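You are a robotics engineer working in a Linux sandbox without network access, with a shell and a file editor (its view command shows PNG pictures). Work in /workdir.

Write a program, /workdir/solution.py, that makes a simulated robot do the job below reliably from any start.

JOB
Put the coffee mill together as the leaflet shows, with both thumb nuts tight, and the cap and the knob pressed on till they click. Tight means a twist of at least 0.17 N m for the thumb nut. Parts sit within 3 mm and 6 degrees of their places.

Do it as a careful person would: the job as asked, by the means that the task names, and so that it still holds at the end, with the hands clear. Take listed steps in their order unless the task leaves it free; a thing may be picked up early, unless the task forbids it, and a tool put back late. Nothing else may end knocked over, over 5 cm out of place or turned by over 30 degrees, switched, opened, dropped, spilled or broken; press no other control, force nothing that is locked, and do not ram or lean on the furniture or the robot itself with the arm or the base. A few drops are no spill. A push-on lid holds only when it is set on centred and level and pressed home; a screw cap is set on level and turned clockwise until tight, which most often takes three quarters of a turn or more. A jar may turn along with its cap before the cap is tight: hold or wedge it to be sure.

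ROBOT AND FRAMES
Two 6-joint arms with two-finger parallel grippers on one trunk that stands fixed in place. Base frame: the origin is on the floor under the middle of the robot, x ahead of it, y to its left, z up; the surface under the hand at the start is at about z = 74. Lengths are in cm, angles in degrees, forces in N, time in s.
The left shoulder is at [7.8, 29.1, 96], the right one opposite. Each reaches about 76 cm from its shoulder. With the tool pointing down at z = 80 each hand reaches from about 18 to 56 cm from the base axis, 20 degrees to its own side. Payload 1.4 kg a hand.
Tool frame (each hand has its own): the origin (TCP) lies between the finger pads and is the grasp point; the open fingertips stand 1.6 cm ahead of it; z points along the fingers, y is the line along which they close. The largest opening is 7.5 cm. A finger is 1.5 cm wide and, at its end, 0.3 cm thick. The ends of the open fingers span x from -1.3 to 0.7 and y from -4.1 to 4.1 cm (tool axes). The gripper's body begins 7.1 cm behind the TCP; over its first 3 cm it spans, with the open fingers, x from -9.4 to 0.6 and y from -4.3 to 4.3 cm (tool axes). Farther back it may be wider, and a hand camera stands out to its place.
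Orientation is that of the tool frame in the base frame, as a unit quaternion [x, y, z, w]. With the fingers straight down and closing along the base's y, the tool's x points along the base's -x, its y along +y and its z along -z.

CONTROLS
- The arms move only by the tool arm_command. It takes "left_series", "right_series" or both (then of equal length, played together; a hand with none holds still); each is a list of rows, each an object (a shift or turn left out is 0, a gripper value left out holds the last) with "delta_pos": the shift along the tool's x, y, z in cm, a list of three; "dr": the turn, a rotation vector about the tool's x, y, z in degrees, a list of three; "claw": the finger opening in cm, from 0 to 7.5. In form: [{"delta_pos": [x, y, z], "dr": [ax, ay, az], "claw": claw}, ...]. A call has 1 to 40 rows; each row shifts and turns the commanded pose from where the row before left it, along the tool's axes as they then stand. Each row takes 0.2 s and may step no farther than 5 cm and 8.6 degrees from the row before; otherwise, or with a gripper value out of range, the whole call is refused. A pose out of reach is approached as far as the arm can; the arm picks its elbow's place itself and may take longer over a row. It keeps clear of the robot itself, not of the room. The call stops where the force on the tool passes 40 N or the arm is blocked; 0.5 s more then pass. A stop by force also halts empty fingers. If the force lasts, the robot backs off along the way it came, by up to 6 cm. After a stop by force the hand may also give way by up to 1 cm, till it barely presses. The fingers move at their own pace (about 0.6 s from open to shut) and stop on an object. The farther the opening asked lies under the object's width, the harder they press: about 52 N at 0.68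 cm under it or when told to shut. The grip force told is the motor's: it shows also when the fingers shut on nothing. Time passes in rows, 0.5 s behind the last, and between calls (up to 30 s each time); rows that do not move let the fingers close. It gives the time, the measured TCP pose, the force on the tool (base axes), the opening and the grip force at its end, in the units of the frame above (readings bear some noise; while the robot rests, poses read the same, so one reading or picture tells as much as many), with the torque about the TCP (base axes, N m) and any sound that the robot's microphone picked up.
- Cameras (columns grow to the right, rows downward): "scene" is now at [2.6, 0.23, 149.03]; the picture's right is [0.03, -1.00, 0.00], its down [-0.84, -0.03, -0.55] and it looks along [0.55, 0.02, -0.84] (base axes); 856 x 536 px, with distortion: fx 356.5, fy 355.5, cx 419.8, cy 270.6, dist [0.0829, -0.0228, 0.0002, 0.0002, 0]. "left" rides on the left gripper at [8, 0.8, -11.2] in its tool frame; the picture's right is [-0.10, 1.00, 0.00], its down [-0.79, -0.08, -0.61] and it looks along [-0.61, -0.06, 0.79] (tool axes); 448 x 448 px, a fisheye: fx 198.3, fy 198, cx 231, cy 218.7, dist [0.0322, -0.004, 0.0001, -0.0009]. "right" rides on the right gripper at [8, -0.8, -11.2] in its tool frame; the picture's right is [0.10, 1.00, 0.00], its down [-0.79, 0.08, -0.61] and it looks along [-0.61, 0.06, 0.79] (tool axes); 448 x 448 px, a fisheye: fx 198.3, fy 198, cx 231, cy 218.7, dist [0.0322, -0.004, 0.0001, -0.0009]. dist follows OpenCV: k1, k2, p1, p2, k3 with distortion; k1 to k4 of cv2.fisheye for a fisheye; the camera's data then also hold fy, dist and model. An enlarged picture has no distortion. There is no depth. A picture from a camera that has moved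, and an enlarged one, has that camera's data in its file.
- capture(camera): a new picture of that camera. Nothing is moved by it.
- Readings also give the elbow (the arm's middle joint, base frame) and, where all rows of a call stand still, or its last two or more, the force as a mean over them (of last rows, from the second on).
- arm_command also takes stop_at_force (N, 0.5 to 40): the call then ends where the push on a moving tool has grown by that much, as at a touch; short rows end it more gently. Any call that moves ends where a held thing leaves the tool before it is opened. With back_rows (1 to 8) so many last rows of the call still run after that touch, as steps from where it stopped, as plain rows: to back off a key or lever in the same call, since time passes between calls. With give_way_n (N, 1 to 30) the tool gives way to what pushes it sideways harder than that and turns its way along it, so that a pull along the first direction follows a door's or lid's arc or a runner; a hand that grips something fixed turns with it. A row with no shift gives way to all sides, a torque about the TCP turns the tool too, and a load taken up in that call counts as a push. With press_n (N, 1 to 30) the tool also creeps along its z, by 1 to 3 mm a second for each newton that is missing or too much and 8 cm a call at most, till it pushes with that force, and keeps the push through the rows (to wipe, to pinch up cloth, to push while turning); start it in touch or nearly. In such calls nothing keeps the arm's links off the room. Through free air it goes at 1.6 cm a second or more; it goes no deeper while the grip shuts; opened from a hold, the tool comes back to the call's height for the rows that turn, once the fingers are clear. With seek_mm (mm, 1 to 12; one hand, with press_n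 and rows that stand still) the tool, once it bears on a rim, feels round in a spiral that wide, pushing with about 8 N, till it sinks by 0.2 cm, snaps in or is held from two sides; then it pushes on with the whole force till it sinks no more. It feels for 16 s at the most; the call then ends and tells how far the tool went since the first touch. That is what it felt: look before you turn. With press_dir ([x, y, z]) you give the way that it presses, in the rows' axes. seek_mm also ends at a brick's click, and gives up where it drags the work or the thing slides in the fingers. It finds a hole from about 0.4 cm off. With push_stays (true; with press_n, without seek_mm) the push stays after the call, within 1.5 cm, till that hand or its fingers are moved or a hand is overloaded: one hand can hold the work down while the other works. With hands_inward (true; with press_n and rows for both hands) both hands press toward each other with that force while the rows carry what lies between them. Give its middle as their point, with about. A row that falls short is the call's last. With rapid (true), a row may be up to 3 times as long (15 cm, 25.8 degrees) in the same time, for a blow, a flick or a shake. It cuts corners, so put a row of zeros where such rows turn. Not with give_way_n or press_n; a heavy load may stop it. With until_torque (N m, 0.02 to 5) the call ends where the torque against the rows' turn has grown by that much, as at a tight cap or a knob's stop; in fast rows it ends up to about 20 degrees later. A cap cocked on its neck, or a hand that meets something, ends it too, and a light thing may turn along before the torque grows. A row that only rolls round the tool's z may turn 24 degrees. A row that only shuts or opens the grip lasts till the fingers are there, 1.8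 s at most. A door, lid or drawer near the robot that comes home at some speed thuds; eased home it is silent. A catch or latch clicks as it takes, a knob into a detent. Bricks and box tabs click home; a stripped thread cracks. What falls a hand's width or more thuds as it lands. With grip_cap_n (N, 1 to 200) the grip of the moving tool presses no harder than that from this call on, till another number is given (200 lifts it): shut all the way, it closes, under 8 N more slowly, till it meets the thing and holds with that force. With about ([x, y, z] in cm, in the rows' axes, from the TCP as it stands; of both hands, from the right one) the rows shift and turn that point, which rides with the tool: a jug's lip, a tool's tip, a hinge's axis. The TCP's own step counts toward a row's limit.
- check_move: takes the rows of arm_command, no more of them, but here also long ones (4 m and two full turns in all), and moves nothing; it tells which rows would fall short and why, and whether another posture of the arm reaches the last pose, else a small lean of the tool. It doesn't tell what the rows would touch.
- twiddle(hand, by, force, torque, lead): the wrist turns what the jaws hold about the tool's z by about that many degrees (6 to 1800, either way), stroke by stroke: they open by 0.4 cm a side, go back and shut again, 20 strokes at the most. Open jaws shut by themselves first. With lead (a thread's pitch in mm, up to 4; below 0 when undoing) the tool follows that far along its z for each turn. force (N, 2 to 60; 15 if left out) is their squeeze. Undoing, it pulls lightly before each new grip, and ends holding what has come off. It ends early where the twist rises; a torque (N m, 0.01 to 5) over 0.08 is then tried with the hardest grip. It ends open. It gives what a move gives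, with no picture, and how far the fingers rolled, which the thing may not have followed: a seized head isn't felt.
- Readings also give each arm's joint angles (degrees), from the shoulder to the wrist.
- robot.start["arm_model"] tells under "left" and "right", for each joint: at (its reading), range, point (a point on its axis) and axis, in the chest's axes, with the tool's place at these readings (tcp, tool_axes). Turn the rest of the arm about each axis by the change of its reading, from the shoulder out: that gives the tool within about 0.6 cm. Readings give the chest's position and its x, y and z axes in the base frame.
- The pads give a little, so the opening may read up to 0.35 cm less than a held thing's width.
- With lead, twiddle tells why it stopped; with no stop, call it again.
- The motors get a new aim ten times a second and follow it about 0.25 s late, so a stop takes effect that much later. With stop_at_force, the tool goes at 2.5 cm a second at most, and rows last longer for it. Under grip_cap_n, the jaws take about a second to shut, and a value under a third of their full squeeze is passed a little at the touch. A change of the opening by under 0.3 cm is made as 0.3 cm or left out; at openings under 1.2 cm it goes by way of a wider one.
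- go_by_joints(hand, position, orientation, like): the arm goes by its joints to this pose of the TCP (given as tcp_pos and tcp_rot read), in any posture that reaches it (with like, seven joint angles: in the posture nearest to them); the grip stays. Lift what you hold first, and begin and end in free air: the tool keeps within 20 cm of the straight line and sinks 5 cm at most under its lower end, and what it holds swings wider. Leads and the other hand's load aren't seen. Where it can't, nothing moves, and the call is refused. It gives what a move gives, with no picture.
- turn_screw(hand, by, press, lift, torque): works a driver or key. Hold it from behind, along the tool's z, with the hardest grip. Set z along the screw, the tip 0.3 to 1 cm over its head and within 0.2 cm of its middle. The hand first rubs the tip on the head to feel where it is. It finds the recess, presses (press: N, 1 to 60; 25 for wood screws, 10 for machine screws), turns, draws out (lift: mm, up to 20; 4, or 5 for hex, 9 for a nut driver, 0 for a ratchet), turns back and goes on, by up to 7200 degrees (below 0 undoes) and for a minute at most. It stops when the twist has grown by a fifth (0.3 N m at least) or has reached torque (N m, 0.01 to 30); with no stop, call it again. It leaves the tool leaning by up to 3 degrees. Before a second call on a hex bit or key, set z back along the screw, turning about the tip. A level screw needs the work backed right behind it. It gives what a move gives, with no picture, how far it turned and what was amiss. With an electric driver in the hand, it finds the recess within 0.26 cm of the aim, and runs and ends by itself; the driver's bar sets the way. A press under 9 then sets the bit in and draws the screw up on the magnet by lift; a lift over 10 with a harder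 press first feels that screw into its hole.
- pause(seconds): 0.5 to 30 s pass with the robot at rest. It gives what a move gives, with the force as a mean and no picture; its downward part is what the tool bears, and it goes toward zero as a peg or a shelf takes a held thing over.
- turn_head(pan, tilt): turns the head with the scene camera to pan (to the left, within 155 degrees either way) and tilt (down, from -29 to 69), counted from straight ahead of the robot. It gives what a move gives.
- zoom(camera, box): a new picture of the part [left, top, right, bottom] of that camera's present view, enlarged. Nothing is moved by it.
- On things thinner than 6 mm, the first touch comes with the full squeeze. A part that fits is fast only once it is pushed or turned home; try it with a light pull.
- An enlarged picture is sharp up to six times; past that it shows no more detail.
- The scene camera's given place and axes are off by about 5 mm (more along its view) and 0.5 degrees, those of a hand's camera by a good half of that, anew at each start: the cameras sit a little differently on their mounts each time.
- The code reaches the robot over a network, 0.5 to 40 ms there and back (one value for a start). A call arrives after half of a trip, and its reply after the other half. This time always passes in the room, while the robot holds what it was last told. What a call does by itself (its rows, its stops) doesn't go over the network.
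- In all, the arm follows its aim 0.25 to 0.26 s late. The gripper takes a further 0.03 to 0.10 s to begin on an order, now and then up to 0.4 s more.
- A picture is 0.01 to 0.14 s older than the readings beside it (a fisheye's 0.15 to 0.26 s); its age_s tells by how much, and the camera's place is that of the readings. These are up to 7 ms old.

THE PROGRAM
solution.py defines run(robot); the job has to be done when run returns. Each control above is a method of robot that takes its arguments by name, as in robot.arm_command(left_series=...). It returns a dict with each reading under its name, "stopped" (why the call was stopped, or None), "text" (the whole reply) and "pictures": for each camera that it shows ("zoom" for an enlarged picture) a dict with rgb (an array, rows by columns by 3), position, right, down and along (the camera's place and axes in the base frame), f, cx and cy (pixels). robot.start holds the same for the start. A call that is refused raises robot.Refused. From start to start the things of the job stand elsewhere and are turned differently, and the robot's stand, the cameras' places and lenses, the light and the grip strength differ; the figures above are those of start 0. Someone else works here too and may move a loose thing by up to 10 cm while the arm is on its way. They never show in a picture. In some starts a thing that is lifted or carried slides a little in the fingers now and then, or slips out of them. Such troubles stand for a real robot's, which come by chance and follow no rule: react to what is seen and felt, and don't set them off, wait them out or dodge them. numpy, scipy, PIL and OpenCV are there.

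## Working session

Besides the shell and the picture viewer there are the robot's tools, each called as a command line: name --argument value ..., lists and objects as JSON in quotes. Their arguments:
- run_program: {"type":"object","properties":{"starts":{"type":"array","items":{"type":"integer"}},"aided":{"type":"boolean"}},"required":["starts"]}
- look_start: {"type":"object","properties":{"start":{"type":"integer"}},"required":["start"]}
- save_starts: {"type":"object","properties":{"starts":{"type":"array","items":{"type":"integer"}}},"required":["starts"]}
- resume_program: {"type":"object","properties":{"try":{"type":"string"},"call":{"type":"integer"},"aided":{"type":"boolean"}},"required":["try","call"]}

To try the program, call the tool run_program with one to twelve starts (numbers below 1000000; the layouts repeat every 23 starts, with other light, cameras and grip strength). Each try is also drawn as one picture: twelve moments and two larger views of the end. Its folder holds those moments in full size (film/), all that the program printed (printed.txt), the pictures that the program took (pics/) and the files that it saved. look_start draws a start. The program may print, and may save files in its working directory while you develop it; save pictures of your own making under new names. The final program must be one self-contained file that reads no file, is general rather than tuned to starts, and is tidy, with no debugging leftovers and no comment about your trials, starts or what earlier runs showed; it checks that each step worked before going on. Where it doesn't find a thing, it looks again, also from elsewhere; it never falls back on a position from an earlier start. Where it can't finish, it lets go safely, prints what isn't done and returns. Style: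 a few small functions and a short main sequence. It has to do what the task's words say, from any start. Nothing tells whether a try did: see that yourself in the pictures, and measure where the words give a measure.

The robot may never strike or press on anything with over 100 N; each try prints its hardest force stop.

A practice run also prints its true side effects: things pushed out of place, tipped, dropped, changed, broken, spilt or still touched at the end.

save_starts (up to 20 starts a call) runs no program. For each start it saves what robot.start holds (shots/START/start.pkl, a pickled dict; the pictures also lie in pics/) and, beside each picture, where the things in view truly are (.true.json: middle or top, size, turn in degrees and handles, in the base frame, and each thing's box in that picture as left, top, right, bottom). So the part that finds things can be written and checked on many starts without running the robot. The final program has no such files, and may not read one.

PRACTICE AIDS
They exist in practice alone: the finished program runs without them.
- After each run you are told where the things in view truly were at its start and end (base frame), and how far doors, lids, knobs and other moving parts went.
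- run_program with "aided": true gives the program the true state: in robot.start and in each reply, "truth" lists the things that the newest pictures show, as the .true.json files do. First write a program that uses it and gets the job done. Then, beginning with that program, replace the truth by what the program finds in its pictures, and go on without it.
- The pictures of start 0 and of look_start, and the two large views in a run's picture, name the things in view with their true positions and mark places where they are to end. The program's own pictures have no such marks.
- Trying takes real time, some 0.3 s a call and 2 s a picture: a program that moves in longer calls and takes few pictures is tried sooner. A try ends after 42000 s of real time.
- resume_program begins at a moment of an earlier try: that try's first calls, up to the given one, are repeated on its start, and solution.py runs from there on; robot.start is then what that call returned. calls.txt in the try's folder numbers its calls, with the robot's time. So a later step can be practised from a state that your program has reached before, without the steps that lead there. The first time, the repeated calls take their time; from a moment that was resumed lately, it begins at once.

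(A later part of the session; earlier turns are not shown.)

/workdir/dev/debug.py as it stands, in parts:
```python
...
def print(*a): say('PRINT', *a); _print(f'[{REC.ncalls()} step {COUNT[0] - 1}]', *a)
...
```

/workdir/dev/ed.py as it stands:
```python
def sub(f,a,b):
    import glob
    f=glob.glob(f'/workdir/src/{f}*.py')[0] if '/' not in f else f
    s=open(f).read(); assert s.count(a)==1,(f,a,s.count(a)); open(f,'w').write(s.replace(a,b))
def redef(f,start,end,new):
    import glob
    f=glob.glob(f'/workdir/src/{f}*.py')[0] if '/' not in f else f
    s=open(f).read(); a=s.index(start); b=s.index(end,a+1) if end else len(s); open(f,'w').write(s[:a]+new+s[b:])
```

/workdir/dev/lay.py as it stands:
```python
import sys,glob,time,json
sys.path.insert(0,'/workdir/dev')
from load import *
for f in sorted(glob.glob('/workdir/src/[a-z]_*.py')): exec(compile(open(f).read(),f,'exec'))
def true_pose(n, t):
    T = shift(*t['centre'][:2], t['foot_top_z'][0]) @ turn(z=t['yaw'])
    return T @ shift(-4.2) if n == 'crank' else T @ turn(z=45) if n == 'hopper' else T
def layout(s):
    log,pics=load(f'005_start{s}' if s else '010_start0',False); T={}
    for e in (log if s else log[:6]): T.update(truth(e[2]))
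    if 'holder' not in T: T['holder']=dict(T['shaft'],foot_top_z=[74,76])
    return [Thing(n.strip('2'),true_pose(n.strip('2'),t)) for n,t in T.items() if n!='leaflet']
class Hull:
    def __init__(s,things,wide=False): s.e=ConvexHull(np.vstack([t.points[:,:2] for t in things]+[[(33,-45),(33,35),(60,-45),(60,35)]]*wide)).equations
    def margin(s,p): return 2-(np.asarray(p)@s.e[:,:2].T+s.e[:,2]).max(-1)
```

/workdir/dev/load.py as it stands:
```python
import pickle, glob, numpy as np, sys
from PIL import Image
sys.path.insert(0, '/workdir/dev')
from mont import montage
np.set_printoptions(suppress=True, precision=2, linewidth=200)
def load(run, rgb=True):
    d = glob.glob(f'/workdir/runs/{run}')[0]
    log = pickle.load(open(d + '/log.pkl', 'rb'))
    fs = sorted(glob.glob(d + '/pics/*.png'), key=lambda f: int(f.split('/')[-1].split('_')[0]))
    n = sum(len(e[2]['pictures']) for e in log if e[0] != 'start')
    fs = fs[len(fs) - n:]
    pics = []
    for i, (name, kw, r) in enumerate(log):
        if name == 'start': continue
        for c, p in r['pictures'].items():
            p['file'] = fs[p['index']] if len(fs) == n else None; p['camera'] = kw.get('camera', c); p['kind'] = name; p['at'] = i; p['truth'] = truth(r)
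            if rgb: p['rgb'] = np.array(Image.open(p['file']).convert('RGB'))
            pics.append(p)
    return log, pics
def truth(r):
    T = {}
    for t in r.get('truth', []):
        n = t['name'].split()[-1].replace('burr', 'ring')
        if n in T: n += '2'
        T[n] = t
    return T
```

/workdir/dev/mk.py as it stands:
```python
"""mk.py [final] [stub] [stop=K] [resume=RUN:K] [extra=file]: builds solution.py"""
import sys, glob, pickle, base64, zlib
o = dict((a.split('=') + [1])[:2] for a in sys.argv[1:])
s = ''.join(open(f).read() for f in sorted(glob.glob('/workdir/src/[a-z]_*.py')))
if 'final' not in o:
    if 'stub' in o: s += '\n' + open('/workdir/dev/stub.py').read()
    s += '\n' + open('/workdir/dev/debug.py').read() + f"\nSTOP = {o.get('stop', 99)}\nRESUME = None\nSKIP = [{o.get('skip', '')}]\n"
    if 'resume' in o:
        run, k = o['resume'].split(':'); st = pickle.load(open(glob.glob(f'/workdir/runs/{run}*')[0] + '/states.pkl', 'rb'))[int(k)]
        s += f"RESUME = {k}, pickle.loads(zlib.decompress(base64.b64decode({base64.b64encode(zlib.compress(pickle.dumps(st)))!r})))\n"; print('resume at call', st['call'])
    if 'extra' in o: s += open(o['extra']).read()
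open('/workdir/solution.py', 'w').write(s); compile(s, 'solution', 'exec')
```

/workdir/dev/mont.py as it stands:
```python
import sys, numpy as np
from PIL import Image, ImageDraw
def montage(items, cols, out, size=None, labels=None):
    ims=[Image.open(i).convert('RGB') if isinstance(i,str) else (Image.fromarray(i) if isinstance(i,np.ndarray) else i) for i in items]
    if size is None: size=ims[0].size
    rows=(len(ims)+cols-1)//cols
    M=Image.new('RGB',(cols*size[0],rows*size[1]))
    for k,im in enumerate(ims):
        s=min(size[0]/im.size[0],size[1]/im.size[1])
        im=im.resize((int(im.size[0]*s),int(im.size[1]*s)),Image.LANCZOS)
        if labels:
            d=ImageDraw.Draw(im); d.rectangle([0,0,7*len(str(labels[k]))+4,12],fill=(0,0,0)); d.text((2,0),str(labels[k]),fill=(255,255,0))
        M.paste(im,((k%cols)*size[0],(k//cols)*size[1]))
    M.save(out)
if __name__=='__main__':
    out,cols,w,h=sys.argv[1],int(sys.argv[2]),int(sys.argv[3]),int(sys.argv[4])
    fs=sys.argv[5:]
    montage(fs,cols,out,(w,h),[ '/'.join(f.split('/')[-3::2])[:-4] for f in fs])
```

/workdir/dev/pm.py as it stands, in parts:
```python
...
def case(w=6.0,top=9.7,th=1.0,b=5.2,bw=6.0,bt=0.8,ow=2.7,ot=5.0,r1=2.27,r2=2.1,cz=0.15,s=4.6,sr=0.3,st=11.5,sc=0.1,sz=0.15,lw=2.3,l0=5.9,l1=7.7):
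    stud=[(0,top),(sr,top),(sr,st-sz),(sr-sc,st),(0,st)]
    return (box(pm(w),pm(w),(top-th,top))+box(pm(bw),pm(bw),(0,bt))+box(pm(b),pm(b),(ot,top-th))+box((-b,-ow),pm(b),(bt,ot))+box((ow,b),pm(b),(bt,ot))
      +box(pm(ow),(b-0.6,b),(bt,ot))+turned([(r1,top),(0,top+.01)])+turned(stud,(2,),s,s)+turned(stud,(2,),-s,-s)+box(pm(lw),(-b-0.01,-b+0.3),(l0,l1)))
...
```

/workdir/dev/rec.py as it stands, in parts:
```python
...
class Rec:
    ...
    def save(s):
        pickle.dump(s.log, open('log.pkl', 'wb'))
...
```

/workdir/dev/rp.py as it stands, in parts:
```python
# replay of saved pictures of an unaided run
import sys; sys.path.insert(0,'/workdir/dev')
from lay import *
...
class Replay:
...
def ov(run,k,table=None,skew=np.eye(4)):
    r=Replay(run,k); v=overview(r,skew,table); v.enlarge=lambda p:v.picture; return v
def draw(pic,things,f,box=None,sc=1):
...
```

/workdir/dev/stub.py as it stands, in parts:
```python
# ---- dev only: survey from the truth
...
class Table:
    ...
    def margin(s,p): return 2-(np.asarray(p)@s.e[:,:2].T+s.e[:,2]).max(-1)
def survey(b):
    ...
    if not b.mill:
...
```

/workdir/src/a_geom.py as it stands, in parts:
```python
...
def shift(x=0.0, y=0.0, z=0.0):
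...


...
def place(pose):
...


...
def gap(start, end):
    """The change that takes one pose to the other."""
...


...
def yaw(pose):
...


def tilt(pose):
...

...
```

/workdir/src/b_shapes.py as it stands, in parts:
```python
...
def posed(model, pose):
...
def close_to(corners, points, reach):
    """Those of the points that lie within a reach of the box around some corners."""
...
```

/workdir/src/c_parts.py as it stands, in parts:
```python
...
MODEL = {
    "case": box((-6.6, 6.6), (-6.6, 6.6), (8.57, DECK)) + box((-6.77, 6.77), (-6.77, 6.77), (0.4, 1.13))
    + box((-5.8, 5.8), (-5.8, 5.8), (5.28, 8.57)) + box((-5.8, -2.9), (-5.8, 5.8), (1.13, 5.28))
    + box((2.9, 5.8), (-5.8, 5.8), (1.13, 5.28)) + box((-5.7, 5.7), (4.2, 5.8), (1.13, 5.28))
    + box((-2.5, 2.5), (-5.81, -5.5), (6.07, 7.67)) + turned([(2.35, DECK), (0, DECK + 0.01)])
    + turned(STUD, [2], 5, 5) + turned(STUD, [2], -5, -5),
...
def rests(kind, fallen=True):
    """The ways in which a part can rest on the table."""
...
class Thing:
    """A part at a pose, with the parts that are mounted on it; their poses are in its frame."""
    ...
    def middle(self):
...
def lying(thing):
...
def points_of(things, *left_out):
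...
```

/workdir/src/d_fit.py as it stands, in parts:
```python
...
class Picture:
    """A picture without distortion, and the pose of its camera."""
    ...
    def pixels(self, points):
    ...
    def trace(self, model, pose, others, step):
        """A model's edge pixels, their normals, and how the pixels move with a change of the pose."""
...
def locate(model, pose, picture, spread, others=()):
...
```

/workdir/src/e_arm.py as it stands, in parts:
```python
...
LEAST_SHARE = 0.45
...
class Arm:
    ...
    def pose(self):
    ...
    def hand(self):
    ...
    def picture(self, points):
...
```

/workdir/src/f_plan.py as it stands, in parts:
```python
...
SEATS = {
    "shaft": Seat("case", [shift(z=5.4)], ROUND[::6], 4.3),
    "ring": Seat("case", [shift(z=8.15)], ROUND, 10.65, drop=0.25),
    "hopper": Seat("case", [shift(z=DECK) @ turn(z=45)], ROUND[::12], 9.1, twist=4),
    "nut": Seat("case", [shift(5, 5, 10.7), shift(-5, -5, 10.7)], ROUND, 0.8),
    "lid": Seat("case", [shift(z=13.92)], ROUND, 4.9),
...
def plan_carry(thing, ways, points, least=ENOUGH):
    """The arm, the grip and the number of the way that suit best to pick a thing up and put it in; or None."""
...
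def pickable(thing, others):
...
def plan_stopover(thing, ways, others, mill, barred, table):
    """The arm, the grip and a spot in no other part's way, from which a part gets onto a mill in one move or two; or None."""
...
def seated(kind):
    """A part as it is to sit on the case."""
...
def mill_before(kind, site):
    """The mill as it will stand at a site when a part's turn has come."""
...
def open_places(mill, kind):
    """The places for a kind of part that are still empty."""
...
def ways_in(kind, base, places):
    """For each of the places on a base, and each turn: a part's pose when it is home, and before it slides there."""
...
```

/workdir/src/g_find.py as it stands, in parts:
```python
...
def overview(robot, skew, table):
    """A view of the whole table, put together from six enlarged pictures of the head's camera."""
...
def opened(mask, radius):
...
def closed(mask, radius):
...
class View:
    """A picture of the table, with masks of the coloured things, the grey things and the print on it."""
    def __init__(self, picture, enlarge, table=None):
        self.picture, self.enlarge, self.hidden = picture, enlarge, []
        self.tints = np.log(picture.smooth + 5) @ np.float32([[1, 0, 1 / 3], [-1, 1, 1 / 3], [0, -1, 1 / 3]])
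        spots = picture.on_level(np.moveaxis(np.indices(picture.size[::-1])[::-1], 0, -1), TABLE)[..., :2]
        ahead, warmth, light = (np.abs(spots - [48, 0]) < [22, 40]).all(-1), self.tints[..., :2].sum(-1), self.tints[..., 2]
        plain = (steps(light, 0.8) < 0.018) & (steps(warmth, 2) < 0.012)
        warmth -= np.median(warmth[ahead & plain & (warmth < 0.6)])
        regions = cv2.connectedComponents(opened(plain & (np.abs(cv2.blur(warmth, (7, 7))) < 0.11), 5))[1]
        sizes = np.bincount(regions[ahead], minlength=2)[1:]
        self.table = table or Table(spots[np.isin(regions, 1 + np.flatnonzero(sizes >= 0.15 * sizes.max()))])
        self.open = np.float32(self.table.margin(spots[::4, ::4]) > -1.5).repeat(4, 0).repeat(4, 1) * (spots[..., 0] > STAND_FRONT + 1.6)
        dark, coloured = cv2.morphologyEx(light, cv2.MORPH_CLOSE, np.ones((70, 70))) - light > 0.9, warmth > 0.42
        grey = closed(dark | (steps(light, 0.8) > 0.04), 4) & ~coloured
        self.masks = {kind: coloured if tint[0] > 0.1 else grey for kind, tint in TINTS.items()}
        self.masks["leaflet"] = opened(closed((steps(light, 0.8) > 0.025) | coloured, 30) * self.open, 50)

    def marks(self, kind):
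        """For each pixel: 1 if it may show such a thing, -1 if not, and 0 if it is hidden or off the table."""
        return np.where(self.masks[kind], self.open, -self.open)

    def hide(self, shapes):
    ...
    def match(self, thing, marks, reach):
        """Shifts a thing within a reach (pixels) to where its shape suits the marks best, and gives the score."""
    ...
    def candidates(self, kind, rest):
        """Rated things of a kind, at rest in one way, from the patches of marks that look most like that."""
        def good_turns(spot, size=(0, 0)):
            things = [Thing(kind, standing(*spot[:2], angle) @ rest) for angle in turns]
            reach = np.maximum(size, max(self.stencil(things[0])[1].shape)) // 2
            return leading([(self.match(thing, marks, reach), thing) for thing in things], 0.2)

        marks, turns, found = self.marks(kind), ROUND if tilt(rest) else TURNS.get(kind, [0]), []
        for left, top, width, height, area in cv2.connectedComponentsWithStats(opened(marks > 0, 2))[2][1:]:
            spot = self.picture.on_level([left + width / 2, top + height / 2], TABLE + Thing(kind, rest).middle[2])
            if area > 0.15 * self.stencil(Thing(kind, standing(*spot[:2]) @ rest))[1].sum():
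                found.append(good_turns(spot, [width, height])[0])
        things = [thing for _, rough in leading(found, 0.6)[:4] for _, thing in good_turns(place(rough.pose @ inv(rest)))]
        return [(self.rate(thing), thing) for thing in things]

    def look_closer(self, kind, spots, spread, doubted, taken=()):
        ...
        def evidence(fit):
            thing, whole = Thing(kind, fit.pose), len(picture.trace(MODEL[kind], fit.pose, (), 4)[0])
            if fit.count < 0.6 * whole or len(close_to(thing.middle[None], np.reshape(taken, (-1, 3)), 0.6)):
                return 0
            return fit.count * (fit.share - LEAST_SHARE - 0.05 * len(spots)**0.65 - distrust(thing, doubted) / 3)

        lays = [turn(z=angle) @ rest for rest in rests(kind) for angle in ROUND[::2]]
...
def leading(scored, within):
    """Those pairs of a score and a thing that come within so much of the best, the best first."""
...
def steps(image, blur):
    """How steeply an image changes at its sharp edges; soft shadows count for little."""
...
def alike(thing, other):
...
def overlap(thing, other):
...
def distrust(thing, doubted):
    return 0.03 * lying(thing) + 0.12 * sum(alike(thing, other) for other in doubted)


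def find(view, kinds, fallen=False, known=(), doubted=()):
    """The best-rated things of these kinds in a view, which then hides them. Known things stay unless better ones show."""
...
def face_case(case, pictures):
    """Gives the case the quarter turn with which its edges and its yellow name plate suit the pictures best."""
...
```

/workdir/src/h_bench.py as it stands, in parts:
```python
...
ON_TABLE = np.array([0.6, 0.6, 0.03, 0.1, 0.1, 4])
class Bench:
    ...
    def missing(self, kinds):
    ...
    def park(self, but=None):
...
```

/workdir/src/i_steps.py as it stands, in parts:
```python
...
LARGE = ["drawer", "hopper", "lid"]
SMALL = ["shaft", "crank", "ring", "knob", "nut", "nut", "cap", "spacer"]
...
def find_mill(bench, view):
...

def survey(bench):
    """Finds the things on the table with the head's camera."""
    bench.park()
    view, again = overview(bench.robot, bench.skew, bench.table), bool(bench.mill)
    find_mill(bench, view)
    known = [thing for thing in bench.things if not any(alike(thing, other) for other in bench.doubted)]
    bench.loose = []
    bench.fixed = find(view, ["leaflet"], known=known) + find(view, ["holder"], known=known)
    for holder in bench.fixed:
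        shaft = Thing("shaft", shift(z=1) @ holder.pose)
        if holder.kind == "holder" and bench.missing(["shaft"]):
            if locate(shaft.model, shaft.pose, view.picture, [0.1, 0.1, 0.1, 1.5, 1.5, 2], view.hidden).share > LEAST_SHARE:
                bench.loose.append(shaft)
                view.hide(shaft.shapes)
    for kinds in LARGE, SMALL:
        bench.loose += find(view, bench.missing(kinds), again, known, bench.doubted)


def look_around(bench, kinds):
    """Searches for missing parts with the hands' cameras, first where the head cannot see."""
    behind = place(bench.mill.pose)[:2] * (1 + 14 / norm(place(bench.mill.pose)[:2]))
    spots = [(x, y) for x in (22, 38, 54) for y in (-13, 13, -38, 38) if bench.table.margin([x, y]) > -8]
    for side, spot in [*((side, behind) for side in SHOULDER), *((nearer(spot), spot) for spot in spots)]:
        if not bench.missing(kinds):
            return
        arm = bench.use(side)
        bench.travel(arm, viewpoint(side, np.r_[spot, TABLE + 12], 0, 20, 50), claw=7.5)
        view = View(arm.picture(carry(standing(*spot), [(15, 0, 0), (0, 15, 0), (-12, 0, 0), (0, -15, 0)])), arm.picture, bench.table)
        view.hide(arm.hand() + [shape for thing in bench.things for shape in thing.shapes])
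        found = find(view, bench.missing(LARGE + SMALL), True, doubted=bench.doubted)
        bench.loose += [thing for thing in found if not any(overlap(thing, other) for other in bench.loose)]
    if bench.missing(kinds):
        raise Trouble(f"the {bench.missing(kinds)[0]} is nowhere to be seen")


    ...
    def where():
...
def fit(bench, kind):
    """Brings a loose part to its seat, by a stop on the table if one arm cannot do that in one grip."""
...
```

```bash
cd /workdir; cat > tmp/e7.py <<'E'
import sys; sys.path.insert(0,'/workdir/dev')
from ed import *
sub('g_find','''        self.masks["leaflet"] = opened(closed((steps(light, 0.8) > 0.025) | coloured, 30) * self.open, 50)
''','''        self.masks["leaflet"] = (steps(light, 0.8) > 0.025) | coloured
''')
sub('g_find','''        return np.where(self.masks[kind], self.open, -self.open)
''','''        mask = opened(closed(self.masks[kind] * self.open, 30), 50) if kind == "leaflet" else self.masks[kind]
        return np.where(mask, self.open, -self.open)
''')
sub('g_find','''            return leading([(self.match(thing, marks, reach), thing) for thing in things], 0.2)
''','''            return leading([(self.match(thing, marks, reach), thing) for thing in things], 1 if kind == "leaflet" else 0.2)
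''')
sub('g_find','leading(found, 0.6)[:4]','leading(found, 0.6)[:6]')
sub('g_find','''            thing, whole = Thing(kind, fit.pose), len(picture.trace(MODEL[kind], fit.pose, (), 4)[0])
            if fit.count < 0.6 * whole or len(close_to(thing.middle[None], np.reshape(taken, (-1, 3)), 0.6)):
                return 0
            return fit.count * (fit.share - LEAST_SHARE - 0.05 * len(spots)**0.65 - distrust(thing, doubted) / 3)
''','''            thing, shown = Thing(kind, fit.pose), fit.count / (len(picture.trace(MODEL[kind], fit.pose, (), 4)[0]) + 1)
            if shown < 0.25 or len(close_to(thing.middle[None], np.reshape(taken, (-1, 3)), 0.6)):
                return 0
            doubt = 0.05 * len(spots)**0.65 + distrust(thing, doubted) / 3 + 0.7 * max(0.65 - shown, 0)
            return fit.count * (fit.share - LEAST_SHARE - doubt)
''')
redef('i_steps','def survey(bench):','def look_around','''def find_parts(bench, view, fallen, known=()):
    """Adds the missing things that a view shows: the large ones, the shaft in its holder, and then the small ones."""
    def add(things):
        for thing in things:
            if not any(overlap(thing, other) for other in bench.loose):
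                (bench.fixed if thing.kind == "holder" else bench.loose).append(thing)

    add(find(view, bench.missing(["holder", *LARGE]), fallen, known, bench.doubted))
    for shaft in [Thing("shaft", shift(z=1) @ thing.pose) for thing in bench.fixed if thing.kind == "holder" and bench.missing(["shaft"])]:
        if locate(shaft.model, shaft.pose, view.picture, [0.1, 0.1, 0.1, 1.5, 1.5, 2], view.hidden).share > LEAST_SHARE:
            bench.loose.append(shaft)
            view.hide(shaft.shapes)
    add(find(view, bench.missing(SMALL), fallen, known, bench.doubted))


def survey(bench):
    """Finds the things on the table with the head's camera."""
    bench.park()
    view, again = overview(bench.robot, bench.skew, bench.table), bool(bench.mill)
    find_mill(bench, view)
    known = [thing for thing in bench.things if not any(alike(thing, other) for other in bench.doubted)]
    bench.loose, bench.fixed = [], find(view, ["leaflet"], known=known)
    find_parts(bench, view, again, known)


''')
sub('i_steps','''        found = find(view, bench.missing(LARGE + SMALL), True, doubted=bench.doubted)
        bench.loose += [thing for thing in found if not any(overlap(thing, other) for other in bench.loose)]
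''','''        find_parts(bench, view, True)
''')
E
python tmp/e7.py
cat > tmp/t36.py <<'E'
import sys; sys.path.insert(0,'/workdir/dev')
from rp import *
import lay
class B(Bench):
    def __init__(s,r): s.robot=r; s.arms={}; s.mill,s.loose,s.fixed,s.table=None,[],[],None; s.doubted=[]; s.skew=np.eye(4)
o0=lay.overview
def o(*a):
    v=o0(*a); v.enlarge=lambda p:v.picture; return v
lay.overview=o
R={}; r0=View.rate
def rate(s,t):
    x=r0(s,t); R[id(t)]=x; KEEP.append(t); return x
View.rate=rate; KEEP=[]
for run in sorted(os.path.basename(p) for g in sys.argv[1:] for p in glob.glob('/workdir/runs/'+g)):
    ks=sorted(int(os.path.basename(f).split('_')[0]) for f in glob.glob(f'/workdir/runs/{run}/pics/*scene.png'))
    if len(ks)<2: continue
    ks=[k for k in ks if os.path.exists(f'/workdir/runs/{run}/pics/{k+1:03d}_zoom.png')]
    b=B(Replay(run,ks[0])); t0=time.time(); survey(b)
    best=lambda kind,t: max([R[id(x)] for x in KEEP if x.kind==kind and not overlap(x,t)]+[0])
    print(run,round(time.time()-t0),'missing',b.missing(LARGE+SMALL+['holder','leaflet']),[(t.kind,t.middle[:2].round().tolist(),round(yaw(t.pose)),round(float(R[id(t)]),2),round(float(best(t.kind,t)),2)) for t in b.fixed],'low',[(t.kind,round(float(R[id(t)]),2)) for t in b.loose if R.get(id(t),1)<.62],flush=True); KEEP.clear()
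E
python tmp/t36.py '050*' '049*' > tmp/o1.txt 2>&1 & python tmp/t36.py '048*' '045*' > tmp/o2.txt 2>&1; wait; cat tmp/o1.txt tmp/o2.txt
```

```text
049_start507 31 missing [] [('leaflet', [82.0, 4.0], 4, 0.71, 0.65), ('holder', [47.0, -15.0], 33, 0.82, 0.66)] low []
049_start508 37 missing [] [('leaflet', [84.0, 1.0], 8, 0.74, 0.45), ('holder', [47.0, -20.0], 32, 0.84, 0.45)] low []
049_start509 32 missing [] [('leaflet', [78.0, -20.0], -38, 0.64, 0.34), ('holder', [46.0, -13.0], 72, 0.85, 0.6)] low []
049_start515 33 missing [] [('leaflet', [66.0, -41.0], -33, 0.56, 0.48), ('holder', [36.0, -17.0], 46, 0.81, 0.65)] low []
050_start13 33 missing [] [('leaflet', [77.0, 1.0], 1, 0.73, 0.46), ('holder', [42.0, -20.0], 3, 0.85, 0.51)] low []
050_start14 36 missing [] [('leaflet', [73.0, -33.0], -9, 0.73, 0.56), ('holder', [43.0, -46.0], 80, 0.82, 0.38)] low []
050_start15 32 missing ['spacer'] [('leaflet', [76.0, -18.0], -2, 0.72, 0.62), ('holder', [60.0, -32.0], 94, 0.85, 0.63)] low []
050_start16 39 missing [] [('leaflet', [82.0, 2.0], -6, 0.74, 0.67), ('holder', [56.0, -24.0], 24, 0.82, 0.6)] low []
050_start17 33 missing [] [('leaflet', [75.0, -5.0], 10, 0.69, 0.54), ('holder', [57.0, -6.0], 55, 0.83, 0.57)] low [('shaft', 0.22)]
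045_start101 36 missing [] [('leaflet', [66.0, -40.0], -36, 0.64, 0.54), ('holder', [35.0, -16.0], 46, 0.79, 0.63)] low []
045_start102 30 missing [] [('leaflet', [78.0, 19.0], 7, 0.69, 0.65), ('holder', [48.0, -7.0], 32, 0.83, 0.57)] low []
045_start210 34 missing [] [('leaflet', [77.0, -20.0], -38, 0.56, 0.38), ('holder', [46.0, -13.0], 72, 0.85, 0.43)] low []
045_start78 35 missing [] [('leaflet', [65.0, -40.0], -36, 0.64, 0.55), ('holder', [35.0, -16.0], 46, 0.81, 0.61)] low []
048_start115 35 missing [] [('leaflet', [82.0, 1.0], 18, 0.7, 0.55), ('holder', [58.0, -10.0], 71, 0.84, 0.64)] low []
048_start116 31 missing [] [('leaflet', [82.0, 4.0], 4, 0.73, 0.46), ('holder', [47.0, -15.0], 34, 0.85, 0.67)] low []
048_start117 37 missing [] [('leaflet', [84.0, 2.0], 8, 0.74, 0.63), ('holder', [47.0, -18.0], 32, 0.81, 0.55)] low []
048_start118 38 missing [] [('leaflet', [77.0, -19.0], -38, 0.62, 0.35), ('holder', [46.0, -12.0], 72, 0.87, 0.48)] low []
048_start119 37 missing [] [('leaflet', [76.0, -17.0], -2, 0.76, 0.69), ('holder', [51.0, -25.0], -7, 0.82, 0.57)] low []
048_start120 31 missing [] [('leaflet', [73.0, -26.0], -6, 0.73, 0.65), ('holder', [50.0, -43.0], 18, 0.66, 0.57)] low []
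048_start121 36 missing [] [('leaflet', [79.0, -8.0], 0, 0.8, 0.68), ('holder', [51.0, -19.0], 26, 0.85, 0.5)] low []
048_start122 32 missing [] [('leaflet', [76.0, 2.0], 10, 0.74, 0.52), ('holder', [53.0, -16.0], 78, 0.81, 0.6)] low [('shaft', 0.35)]
```

```bash
cd /workdir; cat > tmp/t37.py <<'E'
import sys; sys.path.insert(0,'/workdir/dev')
from rp import *
import lay
run='050_start17'
def P(k):
    f=glob.glob(f'/workdir/runs/{run}/pics/{k:03d}_*.png')[0]; d=json.load(open(f[:-3]+'json')); d['rgb']=np.array(Image.open(f).convert('RGB')); return Picture(d)
v=ov(run,502)
th=find(v,['case']); case=th[0]; face_case(case,[v.picture]); case.parts=mill_before('lid',case.pose).parts
th+=find(v,['leaflet'])+find(v,['holder','drawer','lid'])
v.enlarge=lambda p:P(509)
nut=find(v,['nut'],True); print([(t.middle.round(1),tilt(t.pose)) for t in nut],yaw(case.pose)); nut=nut[0]
print('pickable',pickable(nut,th))
ways=ways_in('nut',seated('case').pose,SEATS['nut'].places)
for k in 0,1:
    w=ways_in('nut',seated(SEATS['nut'].base).pose,[SEATS['nut'].places[k]])
    p=plan_carry(nut,case.pose@w,points_of(th),2); print(place(case.pose@w[0,0]),p and (p[0],180-tilt(p[1].pose)))
# hand camera view
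for k in 516,542:
    p=P(k); dr=[t for t in th if t.kind=='drawer'][0]
    f=locate(dr.model,dr.pose,p,[1.5,1.5,.05,.3,.3,3]); print(k,f.share,gap(dr.pose,f.pose))
    p=Picture(dict(rgb=p.rgb,f=p.f,cx=p.centre[0],cy=p.centre[1]),dr.pose@inv(f.pose)@p.pose)
    w=View(p,lambda x:p,Table([(20,-70),(20,70),(90,70),(90,-70)])); w.hide([s for t in th for s in t.shapes])
    print([(round(float(s),2),t.middle.round(1)) for r in rests('nut')[:2] for s,t in leading(w.candidates('nut',r),.1)[:3]])
    print([(t.middle.round(1),tilt(t.pose)) for t in find(w,['nut'],True)])
    m=w.marks('nut'); im=p.rgb.copy(); im2=np.stack([m>0,m==0,m<0],-1).astype(np.uint8)*200
    draw(p,th,'/workdir/tmp/b.png'); Image.fromarray(np.hstack([np.array(Image.open('/workdir/tmp/b.png')),im2])).save(f'/workdir/tmp/a{k}.png')
E
python tmp/t37.py; python dev/mont.py tmp/a.png 1 1100 550 tmp/a516.png tmp/a542.png
```

```text
[(array([39.2, 19.7, 74.7]), np.float64(0.00027369671474338706))] 31.192390167125073
pickable False
[38.99 10.67 84.29] None
[35.62 -3.07 84.31] None
516 0.5336214196034093 [-0.17 -2.11 -0.03  0.03 -0.   -2.36]
[(0.65, array([38.7, 19.2, 74.7])), (0.4, array([39. , 19. , 75.2])), (0.38, array([39.3, 18.9, 75.2])), (0.38, array([38.6, 19. , 75.2]))]
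[(array([38.7, 19.2, 74.7]), np.float64(0.0028024934945264208))]
542 0.5411871099572364 [ 0.51  1.54 -0.06  0.36  1.29 -2.5 ]
[(0.0, array([39.1, 20. , 74.7])), (0.0, array([39. , 19.8, 75.2])), (0.0, array([39.1, 20.1, 75.2])), (0.0, array([38.8, 19.5, 75.2]))]
[]
```

View /workdir/tmp/a.png

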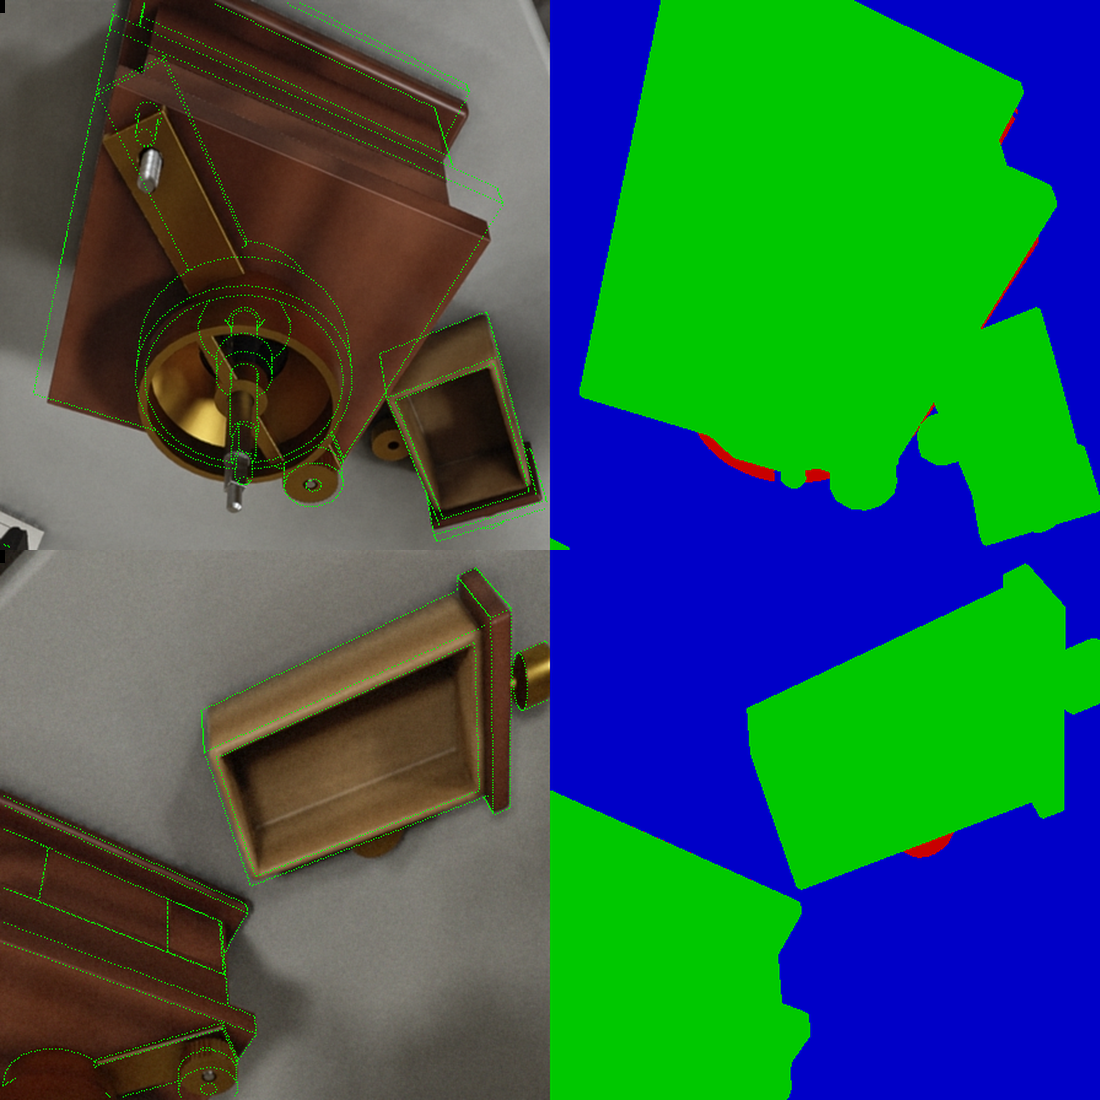

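```bash
cd /workdir; cat > tmp/e8.py <<'E'
import sys; sys.path.insert(0,'/workdir/dev')
from ed import *
sub('i_steps','''        view.hide(arm.hand() + [shape for thing in bench.things for shape in thing.shapes])
        find_parts''','''        view.hide(arm.hand())
        for thing in bench.things:
            seen = locate(thing.model, thing.pose, view.picture, ON_TABLE + [0, 0, 0.2, 0, 0, 0], view.hidden)
            view.hide(posed(thing.model, seen.pose if seen.share > LEAST_SHARE else thing.pose))
        find_parts''')
sub('g_find','''    return 0.03 * lying(thing) + 0.12 * sum(alike(thing, other) for other in doubted)
''','''    """What is taken off a thing's rating. The leaflet is given credit, as it is seldom seen whole."""
    return 0.03 * lying(thing) + 0.12 * sum(alike(thing, other) for other in doubted) - 0.1 * (thing.kind == "leaflet")
''')
E
python tmp/e8.py; cat >> tmp/t37.py <<'E'
dr=[t for t in th if t.kind=='drawer'][0]
print('drawer pickable',pickable(dr,th+[nut]),'nut without drawer',pickable(nut,[t for t in th if t is not dr]))
others=[t for t in th+[nut] if t is not dr]
ways=ways_in('drawer',case.pose@seated('case').pose,open_places(Thing('case',case.pose),'drawer'))
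t0=time.time(); p=plan_stopover(dr,ways,others,mill_before('drawer',case.pose),(),v.table); print(p and (p[0],place(p[2]),yaw(p[2])),time.time()-t0)
E
python tmp/t37.py | tail -2; sed -n '/^def room/,/^def pickable/p' src/f_plan.py
```

```text
drawer pickable True nut without drawer True
('left', array([ 41., -15.,  74.]), np.float64(-120.00000000000001)) 6.106125593185425
def room(side, q, hand, points):
    """How far an arm, with these blocks for its hand, stays from the points."""
    frames = joint_frames(side, q)
    return min(clearance(blocks, frames[k], points) for blocks, k in ((GRIPPER + hand, 6), (WRIST_SHAPE, 3), (FOREARM_SHAPE, 2)))


def free(side, poses, width, points):
    """Whether an arm keeps clear of the points at these tool poses; its fingertips may come close from above."""
    tips, roots = fingers(width)[::2], fingers(width)[1::2]
    return all(room(side, joints(side, pose), roots, points) > 0.5 and clearance(tips, shift(z=0.7) @ pose, points) > 0.3
               for pose in poses)


def best_way(ways, width, points, least=ENOUGH):
    """The arm and the number of the most comfortable way (a row of tool poses) that is free; or None."""
    choices = [(spare, side, k) for side in SHOULDER for k, spare in enumerate(comfort(side, ways).min(1)) if spare > least]
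    return next(((side, k) for _, side, k in sorted(choices, reverse=True) if free(side, ways[k], width, points)), None)


def opening(grip):
    return min(grip.width + 1.5, 7.5)


def hover(thing, grip):
    """How far the tool has to rise from a grip for its fingertips to be above the thing."""
    return thing.points[:, 2].max() - carry(thing.pose @ grip.pose, [(0.6, 0, 1.6), (-0.6, 0, 1.6)])[:, 2].min() + 0.5


def plan_carry(thing, ways, points, least=ENOUGH):
    """The arm, the grip and the number of the way that suit best to pick a thing up and put it in; or None."""
    choices, blocked = [], set()
    for side in SHOULDER:
        picks, puts = comforts(side, [[thing.pose]], thing.kind), comforts(side, ways, thing.kind)
        values = np.minimum(picks, puts).clip(0, 25) + (picks + puts) / 20 - [grip.dislike for grip in GRIPS[thing.kind]]
        choices += [(values[k, n], side, n, k) for k, n in np.argwhere(np.minimum(picks, puts) > least)]
    for _, side, n, k in sorted(choices, reverse=True):
        grip = GRIPS[thing.kind][n]
        lifts = [shift(z=z) for z in (0, hover(thing, grip) + 2.5, *[9, 15] * (least >= ENOUGH))] @ thing.pose @ grip.pose
        if (side, n) in blocked or comfort(side, lifts[:2]).min() < least or not free(side, lifts, opening(grip) + 0.6, points):
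            blocked.add((side, n))
        elif free(side, np.array(ways[k]) @ grip.pose, grip.width + 0.8, points):
            return side, grip, k


def pickable(thing, others):
```

```bash
cd /workdir; python dev/mk.py; cd dev; timeout 500 python fake.py '[9]' '[0]' 2>&1 | tail -5; cd ..; python dev/mk.py final; python -c "import solution"; cp solution.py old/solution_051.py
```

```text
9 0 [50. -4.] -130 Rring> Rhopper> Llid> Rdrawer> Rslide Rshaft Rring Rhopper Lnut Rnut Llid Rspacer Rcrank Rcap> Rcap Rknob Rdrawer | sim 1444 calls 517 pics 141 cpu 86 MB 142 []
```

run_program --starts '[18,19,20,21,22,38]'

```text
start 18: the program ran to its end; ended at 1927 s after 774 calls; force stops 0; side effects: none; picture: runs/051_start18/film.png
truly, at the start (base frame, cm): coffee mill case middle [58.2, -6.5, 79.7], turned -87.0 degrees; burr shaft middle [58.6, -24.5, 81.7], turned -79.0 degrees; ring burr middle [69.1, -13.3, 75.4], turned 84.0 degrees; bean hopper middle [52.2, 26.3, 76.3], turned 70.0 degrees; hopper lid middle [44.5, -1.2, 74.8], turned 179.0 degrees; steel spacer middle [44.6, -14.8, 74.5], turned -123.0 degrees; mill crank middle [46.8, -29.8, 75.0], turned -127.0 degrees; grounds drawer middle [65.3, 7.0, 76.2], turned -92.0 degrees; thumb nut middle [37.6, 1.6, 74.7], turned -121.0 degrees; thumb nut middle [48.3, 9.6, 74.7], turned 34.0 degrees; shaft cap middle [51.0, -18.9, 74.9], turned -160.0 degrees; crank knob middle [48.1, -45.7, 75.7], turned 121.0 degrees; shaft holder middle [58.6, -24.5, 75.0], turned -79.0 degrees
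truly, at the end (base frame, cm): coffee mill case middle [47.4, -5.9, 79.7], turned -128.0 degrees; bean hopper middle [47.5, -5.9, 86.0], turned 52.0 degrees; hopper lid middle [47.5, -5.8, 88.7], turned -122.0 degrees; steel spacer middle [47.5, -5.9, 90.1], turned -99.0 degrees; mill crank middle [45.0, -9.3, 91.3], turned -127.0 degrees; grounds drawer middle [45.8, -4.4, 77.4], turned -128.0 degrees; thumb nut middle [48.3, -12.9, 84.8], turned 10.0 degrees; thumb nut middle [46.6, 1.2, 84.8], turned -35.0 degrees; shaft cap middle [47.5, -5.9, 92.8], turned 135.0 degrees; crank knob middle [42.5, -12.7, 92.6], turned 161.0 degrees
Trouble: the nut slipped out of the fingers
Trouble: no arm can pick up the nut

start 19: the program ran to its end; ended at 1698 s after 725 calls; force stops 0; side effects: none; picture: runs/051_start19/film.png
truly, at the start (base frame, cm): coffee mill case middle [64.9, 5.0, 79.7], turned 140.0 degrees; burr shaft middle [56.6, -13.7, 81.7], turned -70.0 degrees; ring burr middle [58.0, -46.0, 75.4], turned 151.0 degrees; bean hopper middle [63.2, 25.9, 76.3], turned 15.0 degrees; hopper lid middle [46.4, 23.0, 74.8], turned -19.0 degrees; steel spacer middle [45.9, -37.2, 74.5], turned 167.0 degrees; mill crank middle [53.8, -35.5, 75.0], turned -143.0 degrees; grounds drawer middle [43.1, 6.3, 76.2], turned 151.0 degrees; thumb nut middle [42.3, 31.6, 74.7], turned 3.0 degrees; thumb nut middle [45.9, 36.4, 74.7], turned 11.0 degrees; shaft cap middle [52.4, 2.9, 74.9], turned -39.0 degrees; crank knob middle [46.8, -27.1, 75.7], turned -114.0 degrees
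truly, at the end (base frame, cm): coffee mill case middle [51.0, 0.1, 79.7], turned -141.0 degrees; ring burr middle [51.0, 0.1, 83.3], turned -125.0 degrees; bean hopper middle [51.1, 0.1, 86.0], turned -141.0 degrees; hopper lid middle [51.1, 0.0, 88.7], turned -114.0 degrees; steel spacer middle [51.0, 0.0, 90.1], turned -97.0 degrees; mill crank middle [47.8, -2.7, 91.3], turned -141.0 degrees; grounds drawer middle [49.6, 1.8, 77.4], turned -141.0 degrees; thumb nut middle [51.7, 7.1, 84.8], turned -89.0 degrees; thumb nut middle [50.2, -6.9, 84.8], turned -54.0 degrees; shaft cap middle [51.0, 0.0, 92.8], turned -15.0 degrees; crank knob middle [44.6, -5.4, 92.6], turned -76.0 degrees
Trouble: the fingers lost the case

start 20: the program ran to its end; ended at 1543 s after 662 calls; force stops 0; side effects: none; picture: runs/051_start20/film.png
truly, at the start (base frame, cm): coffee mill case middle [56.5, -0.9, 79.7], turned 156.0 degrees; burr shaft middle [49.9, -17.1, 81.7], turned -118.0 degrees; ring burr middle [41.6, -7.7, 75.4], turned -66.0 degrees; bean hopper middle [58.3, 19.3, 76.3], turned 47.0 degrees; hopper lid middle [57.5, 35.7, 74.8], turned -61.0 degrees; steel spacer middle [59.4, -22.9, 74.5], turned 92.0 degrees; mill crank middle [51.7, -39.0, 75.0], turned 138.0 degrees; grounds drawer middle [40.3, 5.9, 76.2], turned 170.0 degrees; thumb nut middle [41.6, 20.1, 74.7], turned -170.0 degrees; thumb nut middle [39.6, 37.9, 74.7], turned 74.0 degrees; shaft cap middle [40.0, -18.9, 74.9], turned -84.0 degrees; crank knob middle [51.3, -28.2, 75.7], turned 132.0 degrees; shaft holder middle [49.9, -17.1, 75.0], turned -118.0 degrees
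truly, at the end (base frame, cm): coffee mill case middle [45.9, 7.9, 79.7], turned -141.0 degrees; burr shaft middle [46.0, 7.9, 86.1], turned -49.0 degrees; ring burr middle [45.9, 7.9, 83.3], turned -37.0 degrees; bean hopper middle [46.0, 7.9, 86.0], turned 39.0 degrees; hopper lid middle [46.0, 7.9, 88.7], turned -104.0 degrees; mill crank middle [42.8, 5.1, 91.4], turned -139.0 degrees; grounds drawer middle [44.4, 9.5, 77.4], turned -141.0 degrees; thumb nut middle [45.3, 0.9, 84.8], turned 125.0 degrees; thumb nut middle [46.6, 14.9, 84.8], turned -31.0 degrees; shaft cap middle [46.0, 7.8, 92.8], turned -59.0 degrees; crank knob middle [39.7, 2.4, 92.6], turned -171.0 degrees

start 21: the program ran to its end; ended at 1596 s after 669 calls; force stops 0; side effects: none; picture: runs/051_start21/film.png
truly, at the start (base frame, cm): coffee mill case middle [53.2, 4.7, 79.7], turned -175.0 degrees; burr shaft middle [57.8, -14.5, 81.7], turned -120.0 degrees; ring burr middle [40.1, 8.0, 75.4], turned -5.0 degrees; bean hopper middle [59.5, 27.0, 76.3], turned -135.0 degrees; hopper lid middle [52.5, 47.7, 74.8], turned 83.0 degrees; steel spacer middle [45.5, -18.5, 74.5], turned -101.0 degrees; mill crank middle [50.4, -24.9, 75.0], turned 26.0 degrees; grounds drawer middle [43.8, 20.3, 76.2], turned -93.0 degrees; thumb nut middle [39.4, 29.5, 74.7], turned -25.0 degrees; thumb nut middle [46.5, 27.3, 74.7], turned -151.0 degrees; shaft cap middle [45.5, -33.2, 74.9], turned 99.0 degrees; crank knob middle [41.8, -3.7, 75.7], turned -150.0 degrees; shaft holder middle [57.8, -14.5, 75.0], turned -120.0 degrees
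truly, at the end (base frame, cm): coffee mill case middle [47.6, 4.2, 79.7], turned -141.0 degrees; burr shaft middle [47.6, 4.2, 86.1], turned -140.0 degrees; ring burr middle [47.6, 4.3, 83.3], turned -85.0 degrees; bean hopper middle [47.7, 4.2, 86.0], turned -141.0 degrees; hopper lid middle [47.7, 4.2, 88.7], turned -23.0 degrees; steel spacer middle [47.7, 4.2, 90.1], turned -30.0 degrees; mill crank middle [44.4, 1.5, 91.3], turned -140.0 degrees; grounds drawer middle [46.1, 5.9, 77.4], turned -141.0 degrees; thumb nut middle [46.9, -2.8, 84.8], turned -109.0 degrees; thumb nut middle [48.3, 11.3, 84.8], turned 156.0 degrees; shaft cap middle [47.7, 4.2, 92.8], turned -130.0 degrees; crank knob middle [41.3, -1.2, 92.6], turned 158.0 degrees

start 22: the program ran to its end; ended at 1638 s after 688 calls; force stops 0; side effects: none; picture: runs/051_start22/film.png
truly, at the start (base frame, cm): coffee mill case middle [53.7, -14.4, 79.7], turned 2.0 degrees; burr shaft middle [44.8, -27.3, 81.7], turned -77.0 degrees; ring burr middle [39.9, -15.5, 75.4], turned -48.0 degrees; bean hopper middle [55.8, 10.6, 76.3], turned -114.0 degrees; hopper lid middle [43.8, 30.5, 74.8], turned 92.0 degrees; steel spacer middle [35.7, -21.4, 74.5], turned -13.0 degrees; mill crank middle [61.1, -28.6, 75.0], turned -142.0 degrees; grounds drawer middle [35.3, 13.9, 76.2], turned 6.0 degrees; thumb nut middle [55.8, -1.6, 74.7], turned 120.0 degrees; thumb nut middle [33.1, -11.8, 74.7], turned -77.0 degrees; shaft cap middle [44.6, -2.4, 74.9], turned 54.0 degrees; crank knob middle [34.1, -27.6, 75.7], turned -34.0 degrees; shaft holder middle [44.8, -27.3, 75.0], turned -77.0 degrees
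truly, at the end (base frame, cm): coffee mill case middle [37.6, -14.3, 79.7], turned -8.0 degrees; burr shaft middle [37.6, -14.3, 86.1], turned -97.0 degrees; ring burr middle [37.7, -14.3, 83.3], turned 21.0 degrees; bean hopper middle [37.6, -14.3, 86.0], turned 172.0 degrees; hopper lid middle [37.6, -14.3, 88.7], turned 13.0 degrees; steel spacer middle [37.7, -14.3, 90.1], turned -178.0 degrees; mill crank middle [41.9, -14.9, 91.3], turned -7.0 degrees; grounds drawer middle [37.2, -16.5, 77.4], turned -8.0 degrees; thumb nut middle [43.3, -10.1, 84.8], turned 112.0 degrees; thumb nut middle [32.0, -18.5, 84.8], turned -27.0 degrees; shaft cap middle [37.7, -14.3, 92.8], turned 78.0 degrees; crank knob middle [46.0, -15.4, 92.6], turned -87.0 degrees
Trouble: the nut is not where it should be

start 38: the program ran to its end; ended at 1020 s after 243 calls; force stops 0; side effects: none; picture: runs/051_start38/film.png
truly, at the start (base frame, cm): coffee mill case middle [52.5, -15.0, 79.7], turned -90.0 degrees; burr shaft middle [58.8, -32.1, 81.7], turned -86.0 degrees; ring burr middle [44.4, -42.6, 75.4], turned -173.0 degrees; bean hopper middle [53.0, 2.0, 76.3], turned -172.0 degrees; hopper lid middle [37.7, 7.9, 74.8], turned -105.0 degrees; mill crank middle [46.4, -30.4, 75.0], turned 178.0 degrees; grounds drawer middle [37.9, -17.3, 76.2], turned -20.0 degrees; thumb nut middle [54.1, 16.8, 74.7], turned 106.0 degrees; thumb nut middle [37.2, 27.9, 74.7], turned 121.0 degrees; shaft cap middle [51.4, -38.3, 74.9], turned 156.0 degrees; crank knob middle [48.2, -49.4, 75.7], turned -148.0 degrees; shaft holder middle [58.8, -32.1, 75.0], turned -86.0 degrees
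truly, at the end (base frame, cm): coffee mill case middle [52.5, -15.0, 79.7], turned -90.0 degrees; burr shaft middle [58.8, -32.1, 81.7], turned -86.0 degrees; ring burr middle [44.4, -42.6, 75.4], turned -173.0 degrees; bean hopper middle [53.0, 2.0, 76.3], turned -172.0 degrees; hopper lid middle [37.7, 7.9, 74.8], turned -105.0 degrees; mill crank middle [46.4, -30.4, 75.0], turned 178.0 degrees; grounds drawer middle [37.9, -17.3, 76.2], turned -20.0 degrees; thumb nut middle [54.1, 16.8, 74.7], turned 106.0 degrees; thumb nut middle [37.2, 27.9, 74.7], turned 121.0 degrees; shaft cap middle [51.4, -38.3, 74.9], turned 156.0 degrees; crank knob middle [48.2, -49.4, 75.7], turned -148.0 degrees
Trouble: the shaft is nowhere to be seen
Trouble: the shaft is nowhere to be seen
Trouble: the shaft is nowhere to be seen
Trouble: the shaft is nowhere to be seen
Trouble: the shaft is nowhere to be seen
Trouble: the shaft is nowhere to be seen
Trouble: the shaft is nowhere to be seen
Not done: setting the case within reach, the shaft, the ring burr, the hopper, the first nut, tightening it, the second nut, tightening it, the lid, the spacer, the crank, the cap, pressing it on, the knob, pressing it on, the drawer, shutting it
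```

```bash
cd /workdir; python tmp/t36.py '051_start38'; cat > tmp/t38.py <<'E'
import sys; sys.path.insert(0,'/workdir/dev')
from rp import *
run=sys.argv[1]
ks=sorted(int(os.path.basename(f).split('_')[0]) for f in glob.glob(f'/workdir/runs/{run}/pics/*scene.png'))
k=[k for k in ks if os.path.exists(f'/workdir/runs/{run}/pics/{k+1:03d}_zoom.png')][0]
v=ov(run,k)
c=find(v,['case']); l=find(v,['leaflet']); h=find(v,['holder',*LARGE]); h=[t for t in h if t.kind=='holder']
s=Thing('shaft',shift(z=1)@h[0].pose); f=locate(s.model,s.pose,v.picture,[0.1, 0.1, 0.1, 1.5, 1.5, 2], v.hidden); print(f.share,f.count,gap(s.pose,f.pose),place(s.pose)); s.pose=f.pose
c0=v.picture.pixels(s.middle).astype(int); box=(c0[0]-100,c0[1]-100,c0[0]+100,c0[1]+120)
draw(v.picture,h+[s],'/workdir/tmp/a1.png',box,3); draw(v.picture,[],'/workdir/tmp/a2.png',box,3)
E
python tmp/t38.py 051_start38; python dev/mont.py tmp/a.png 2 600 660 tmp/a1.png tmp/a2.png
```

```text
051_start38 32 missing ['shaft', 'crank', 'ring', 'knob', 'cap', 'spacer', 'holder'] [('leaflet', [76.0, -19.0], -4, 0.58, 0.56)] low []Traceback (most recent call last):
  File "/workdir/tmp/t38.py", line 8, in <module>
    s=Thing('shaft',shift(z=1)@h[0].pose); f=locate(s.model,s.pose,v.picture,[0.1, 0.1, 0.1, 1.5, 1.5, 2], v.hidden); print(f.share,f.count,gap(s.pose,f.pose),place(s.pose)); s.pose=f.pose
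                               ~^^^
IndexError: list index out of range
Traceback (most recent call last):
  File "/workdir/dev/mont.py", line 18, in <module>
    montage(fs,cols,out,(w,h),[ '/'.join(f.split('/')[-3::2])[:-4] for f in fs])
    ~~~~~~~^^^^^^^^^^^^^^^^^^^^^^^^^^^^^^^^^^^^^^^^^^^^^^^^^^^^^^^^^^^^^^^^^^^^^
  File "/workdir/dev/mont.py", line 4, in montage
    ims=[Image.open(i).convert('RGB') if isinstance(i,str) else (Image.fromarray(i) if isinstance(i,np.ndarray) else i) for i in items]
         ~~~~~~~~~~^^^
FileNotFoundError: [Errno 2] No such file or directory: 'tmp/a1.png'
```

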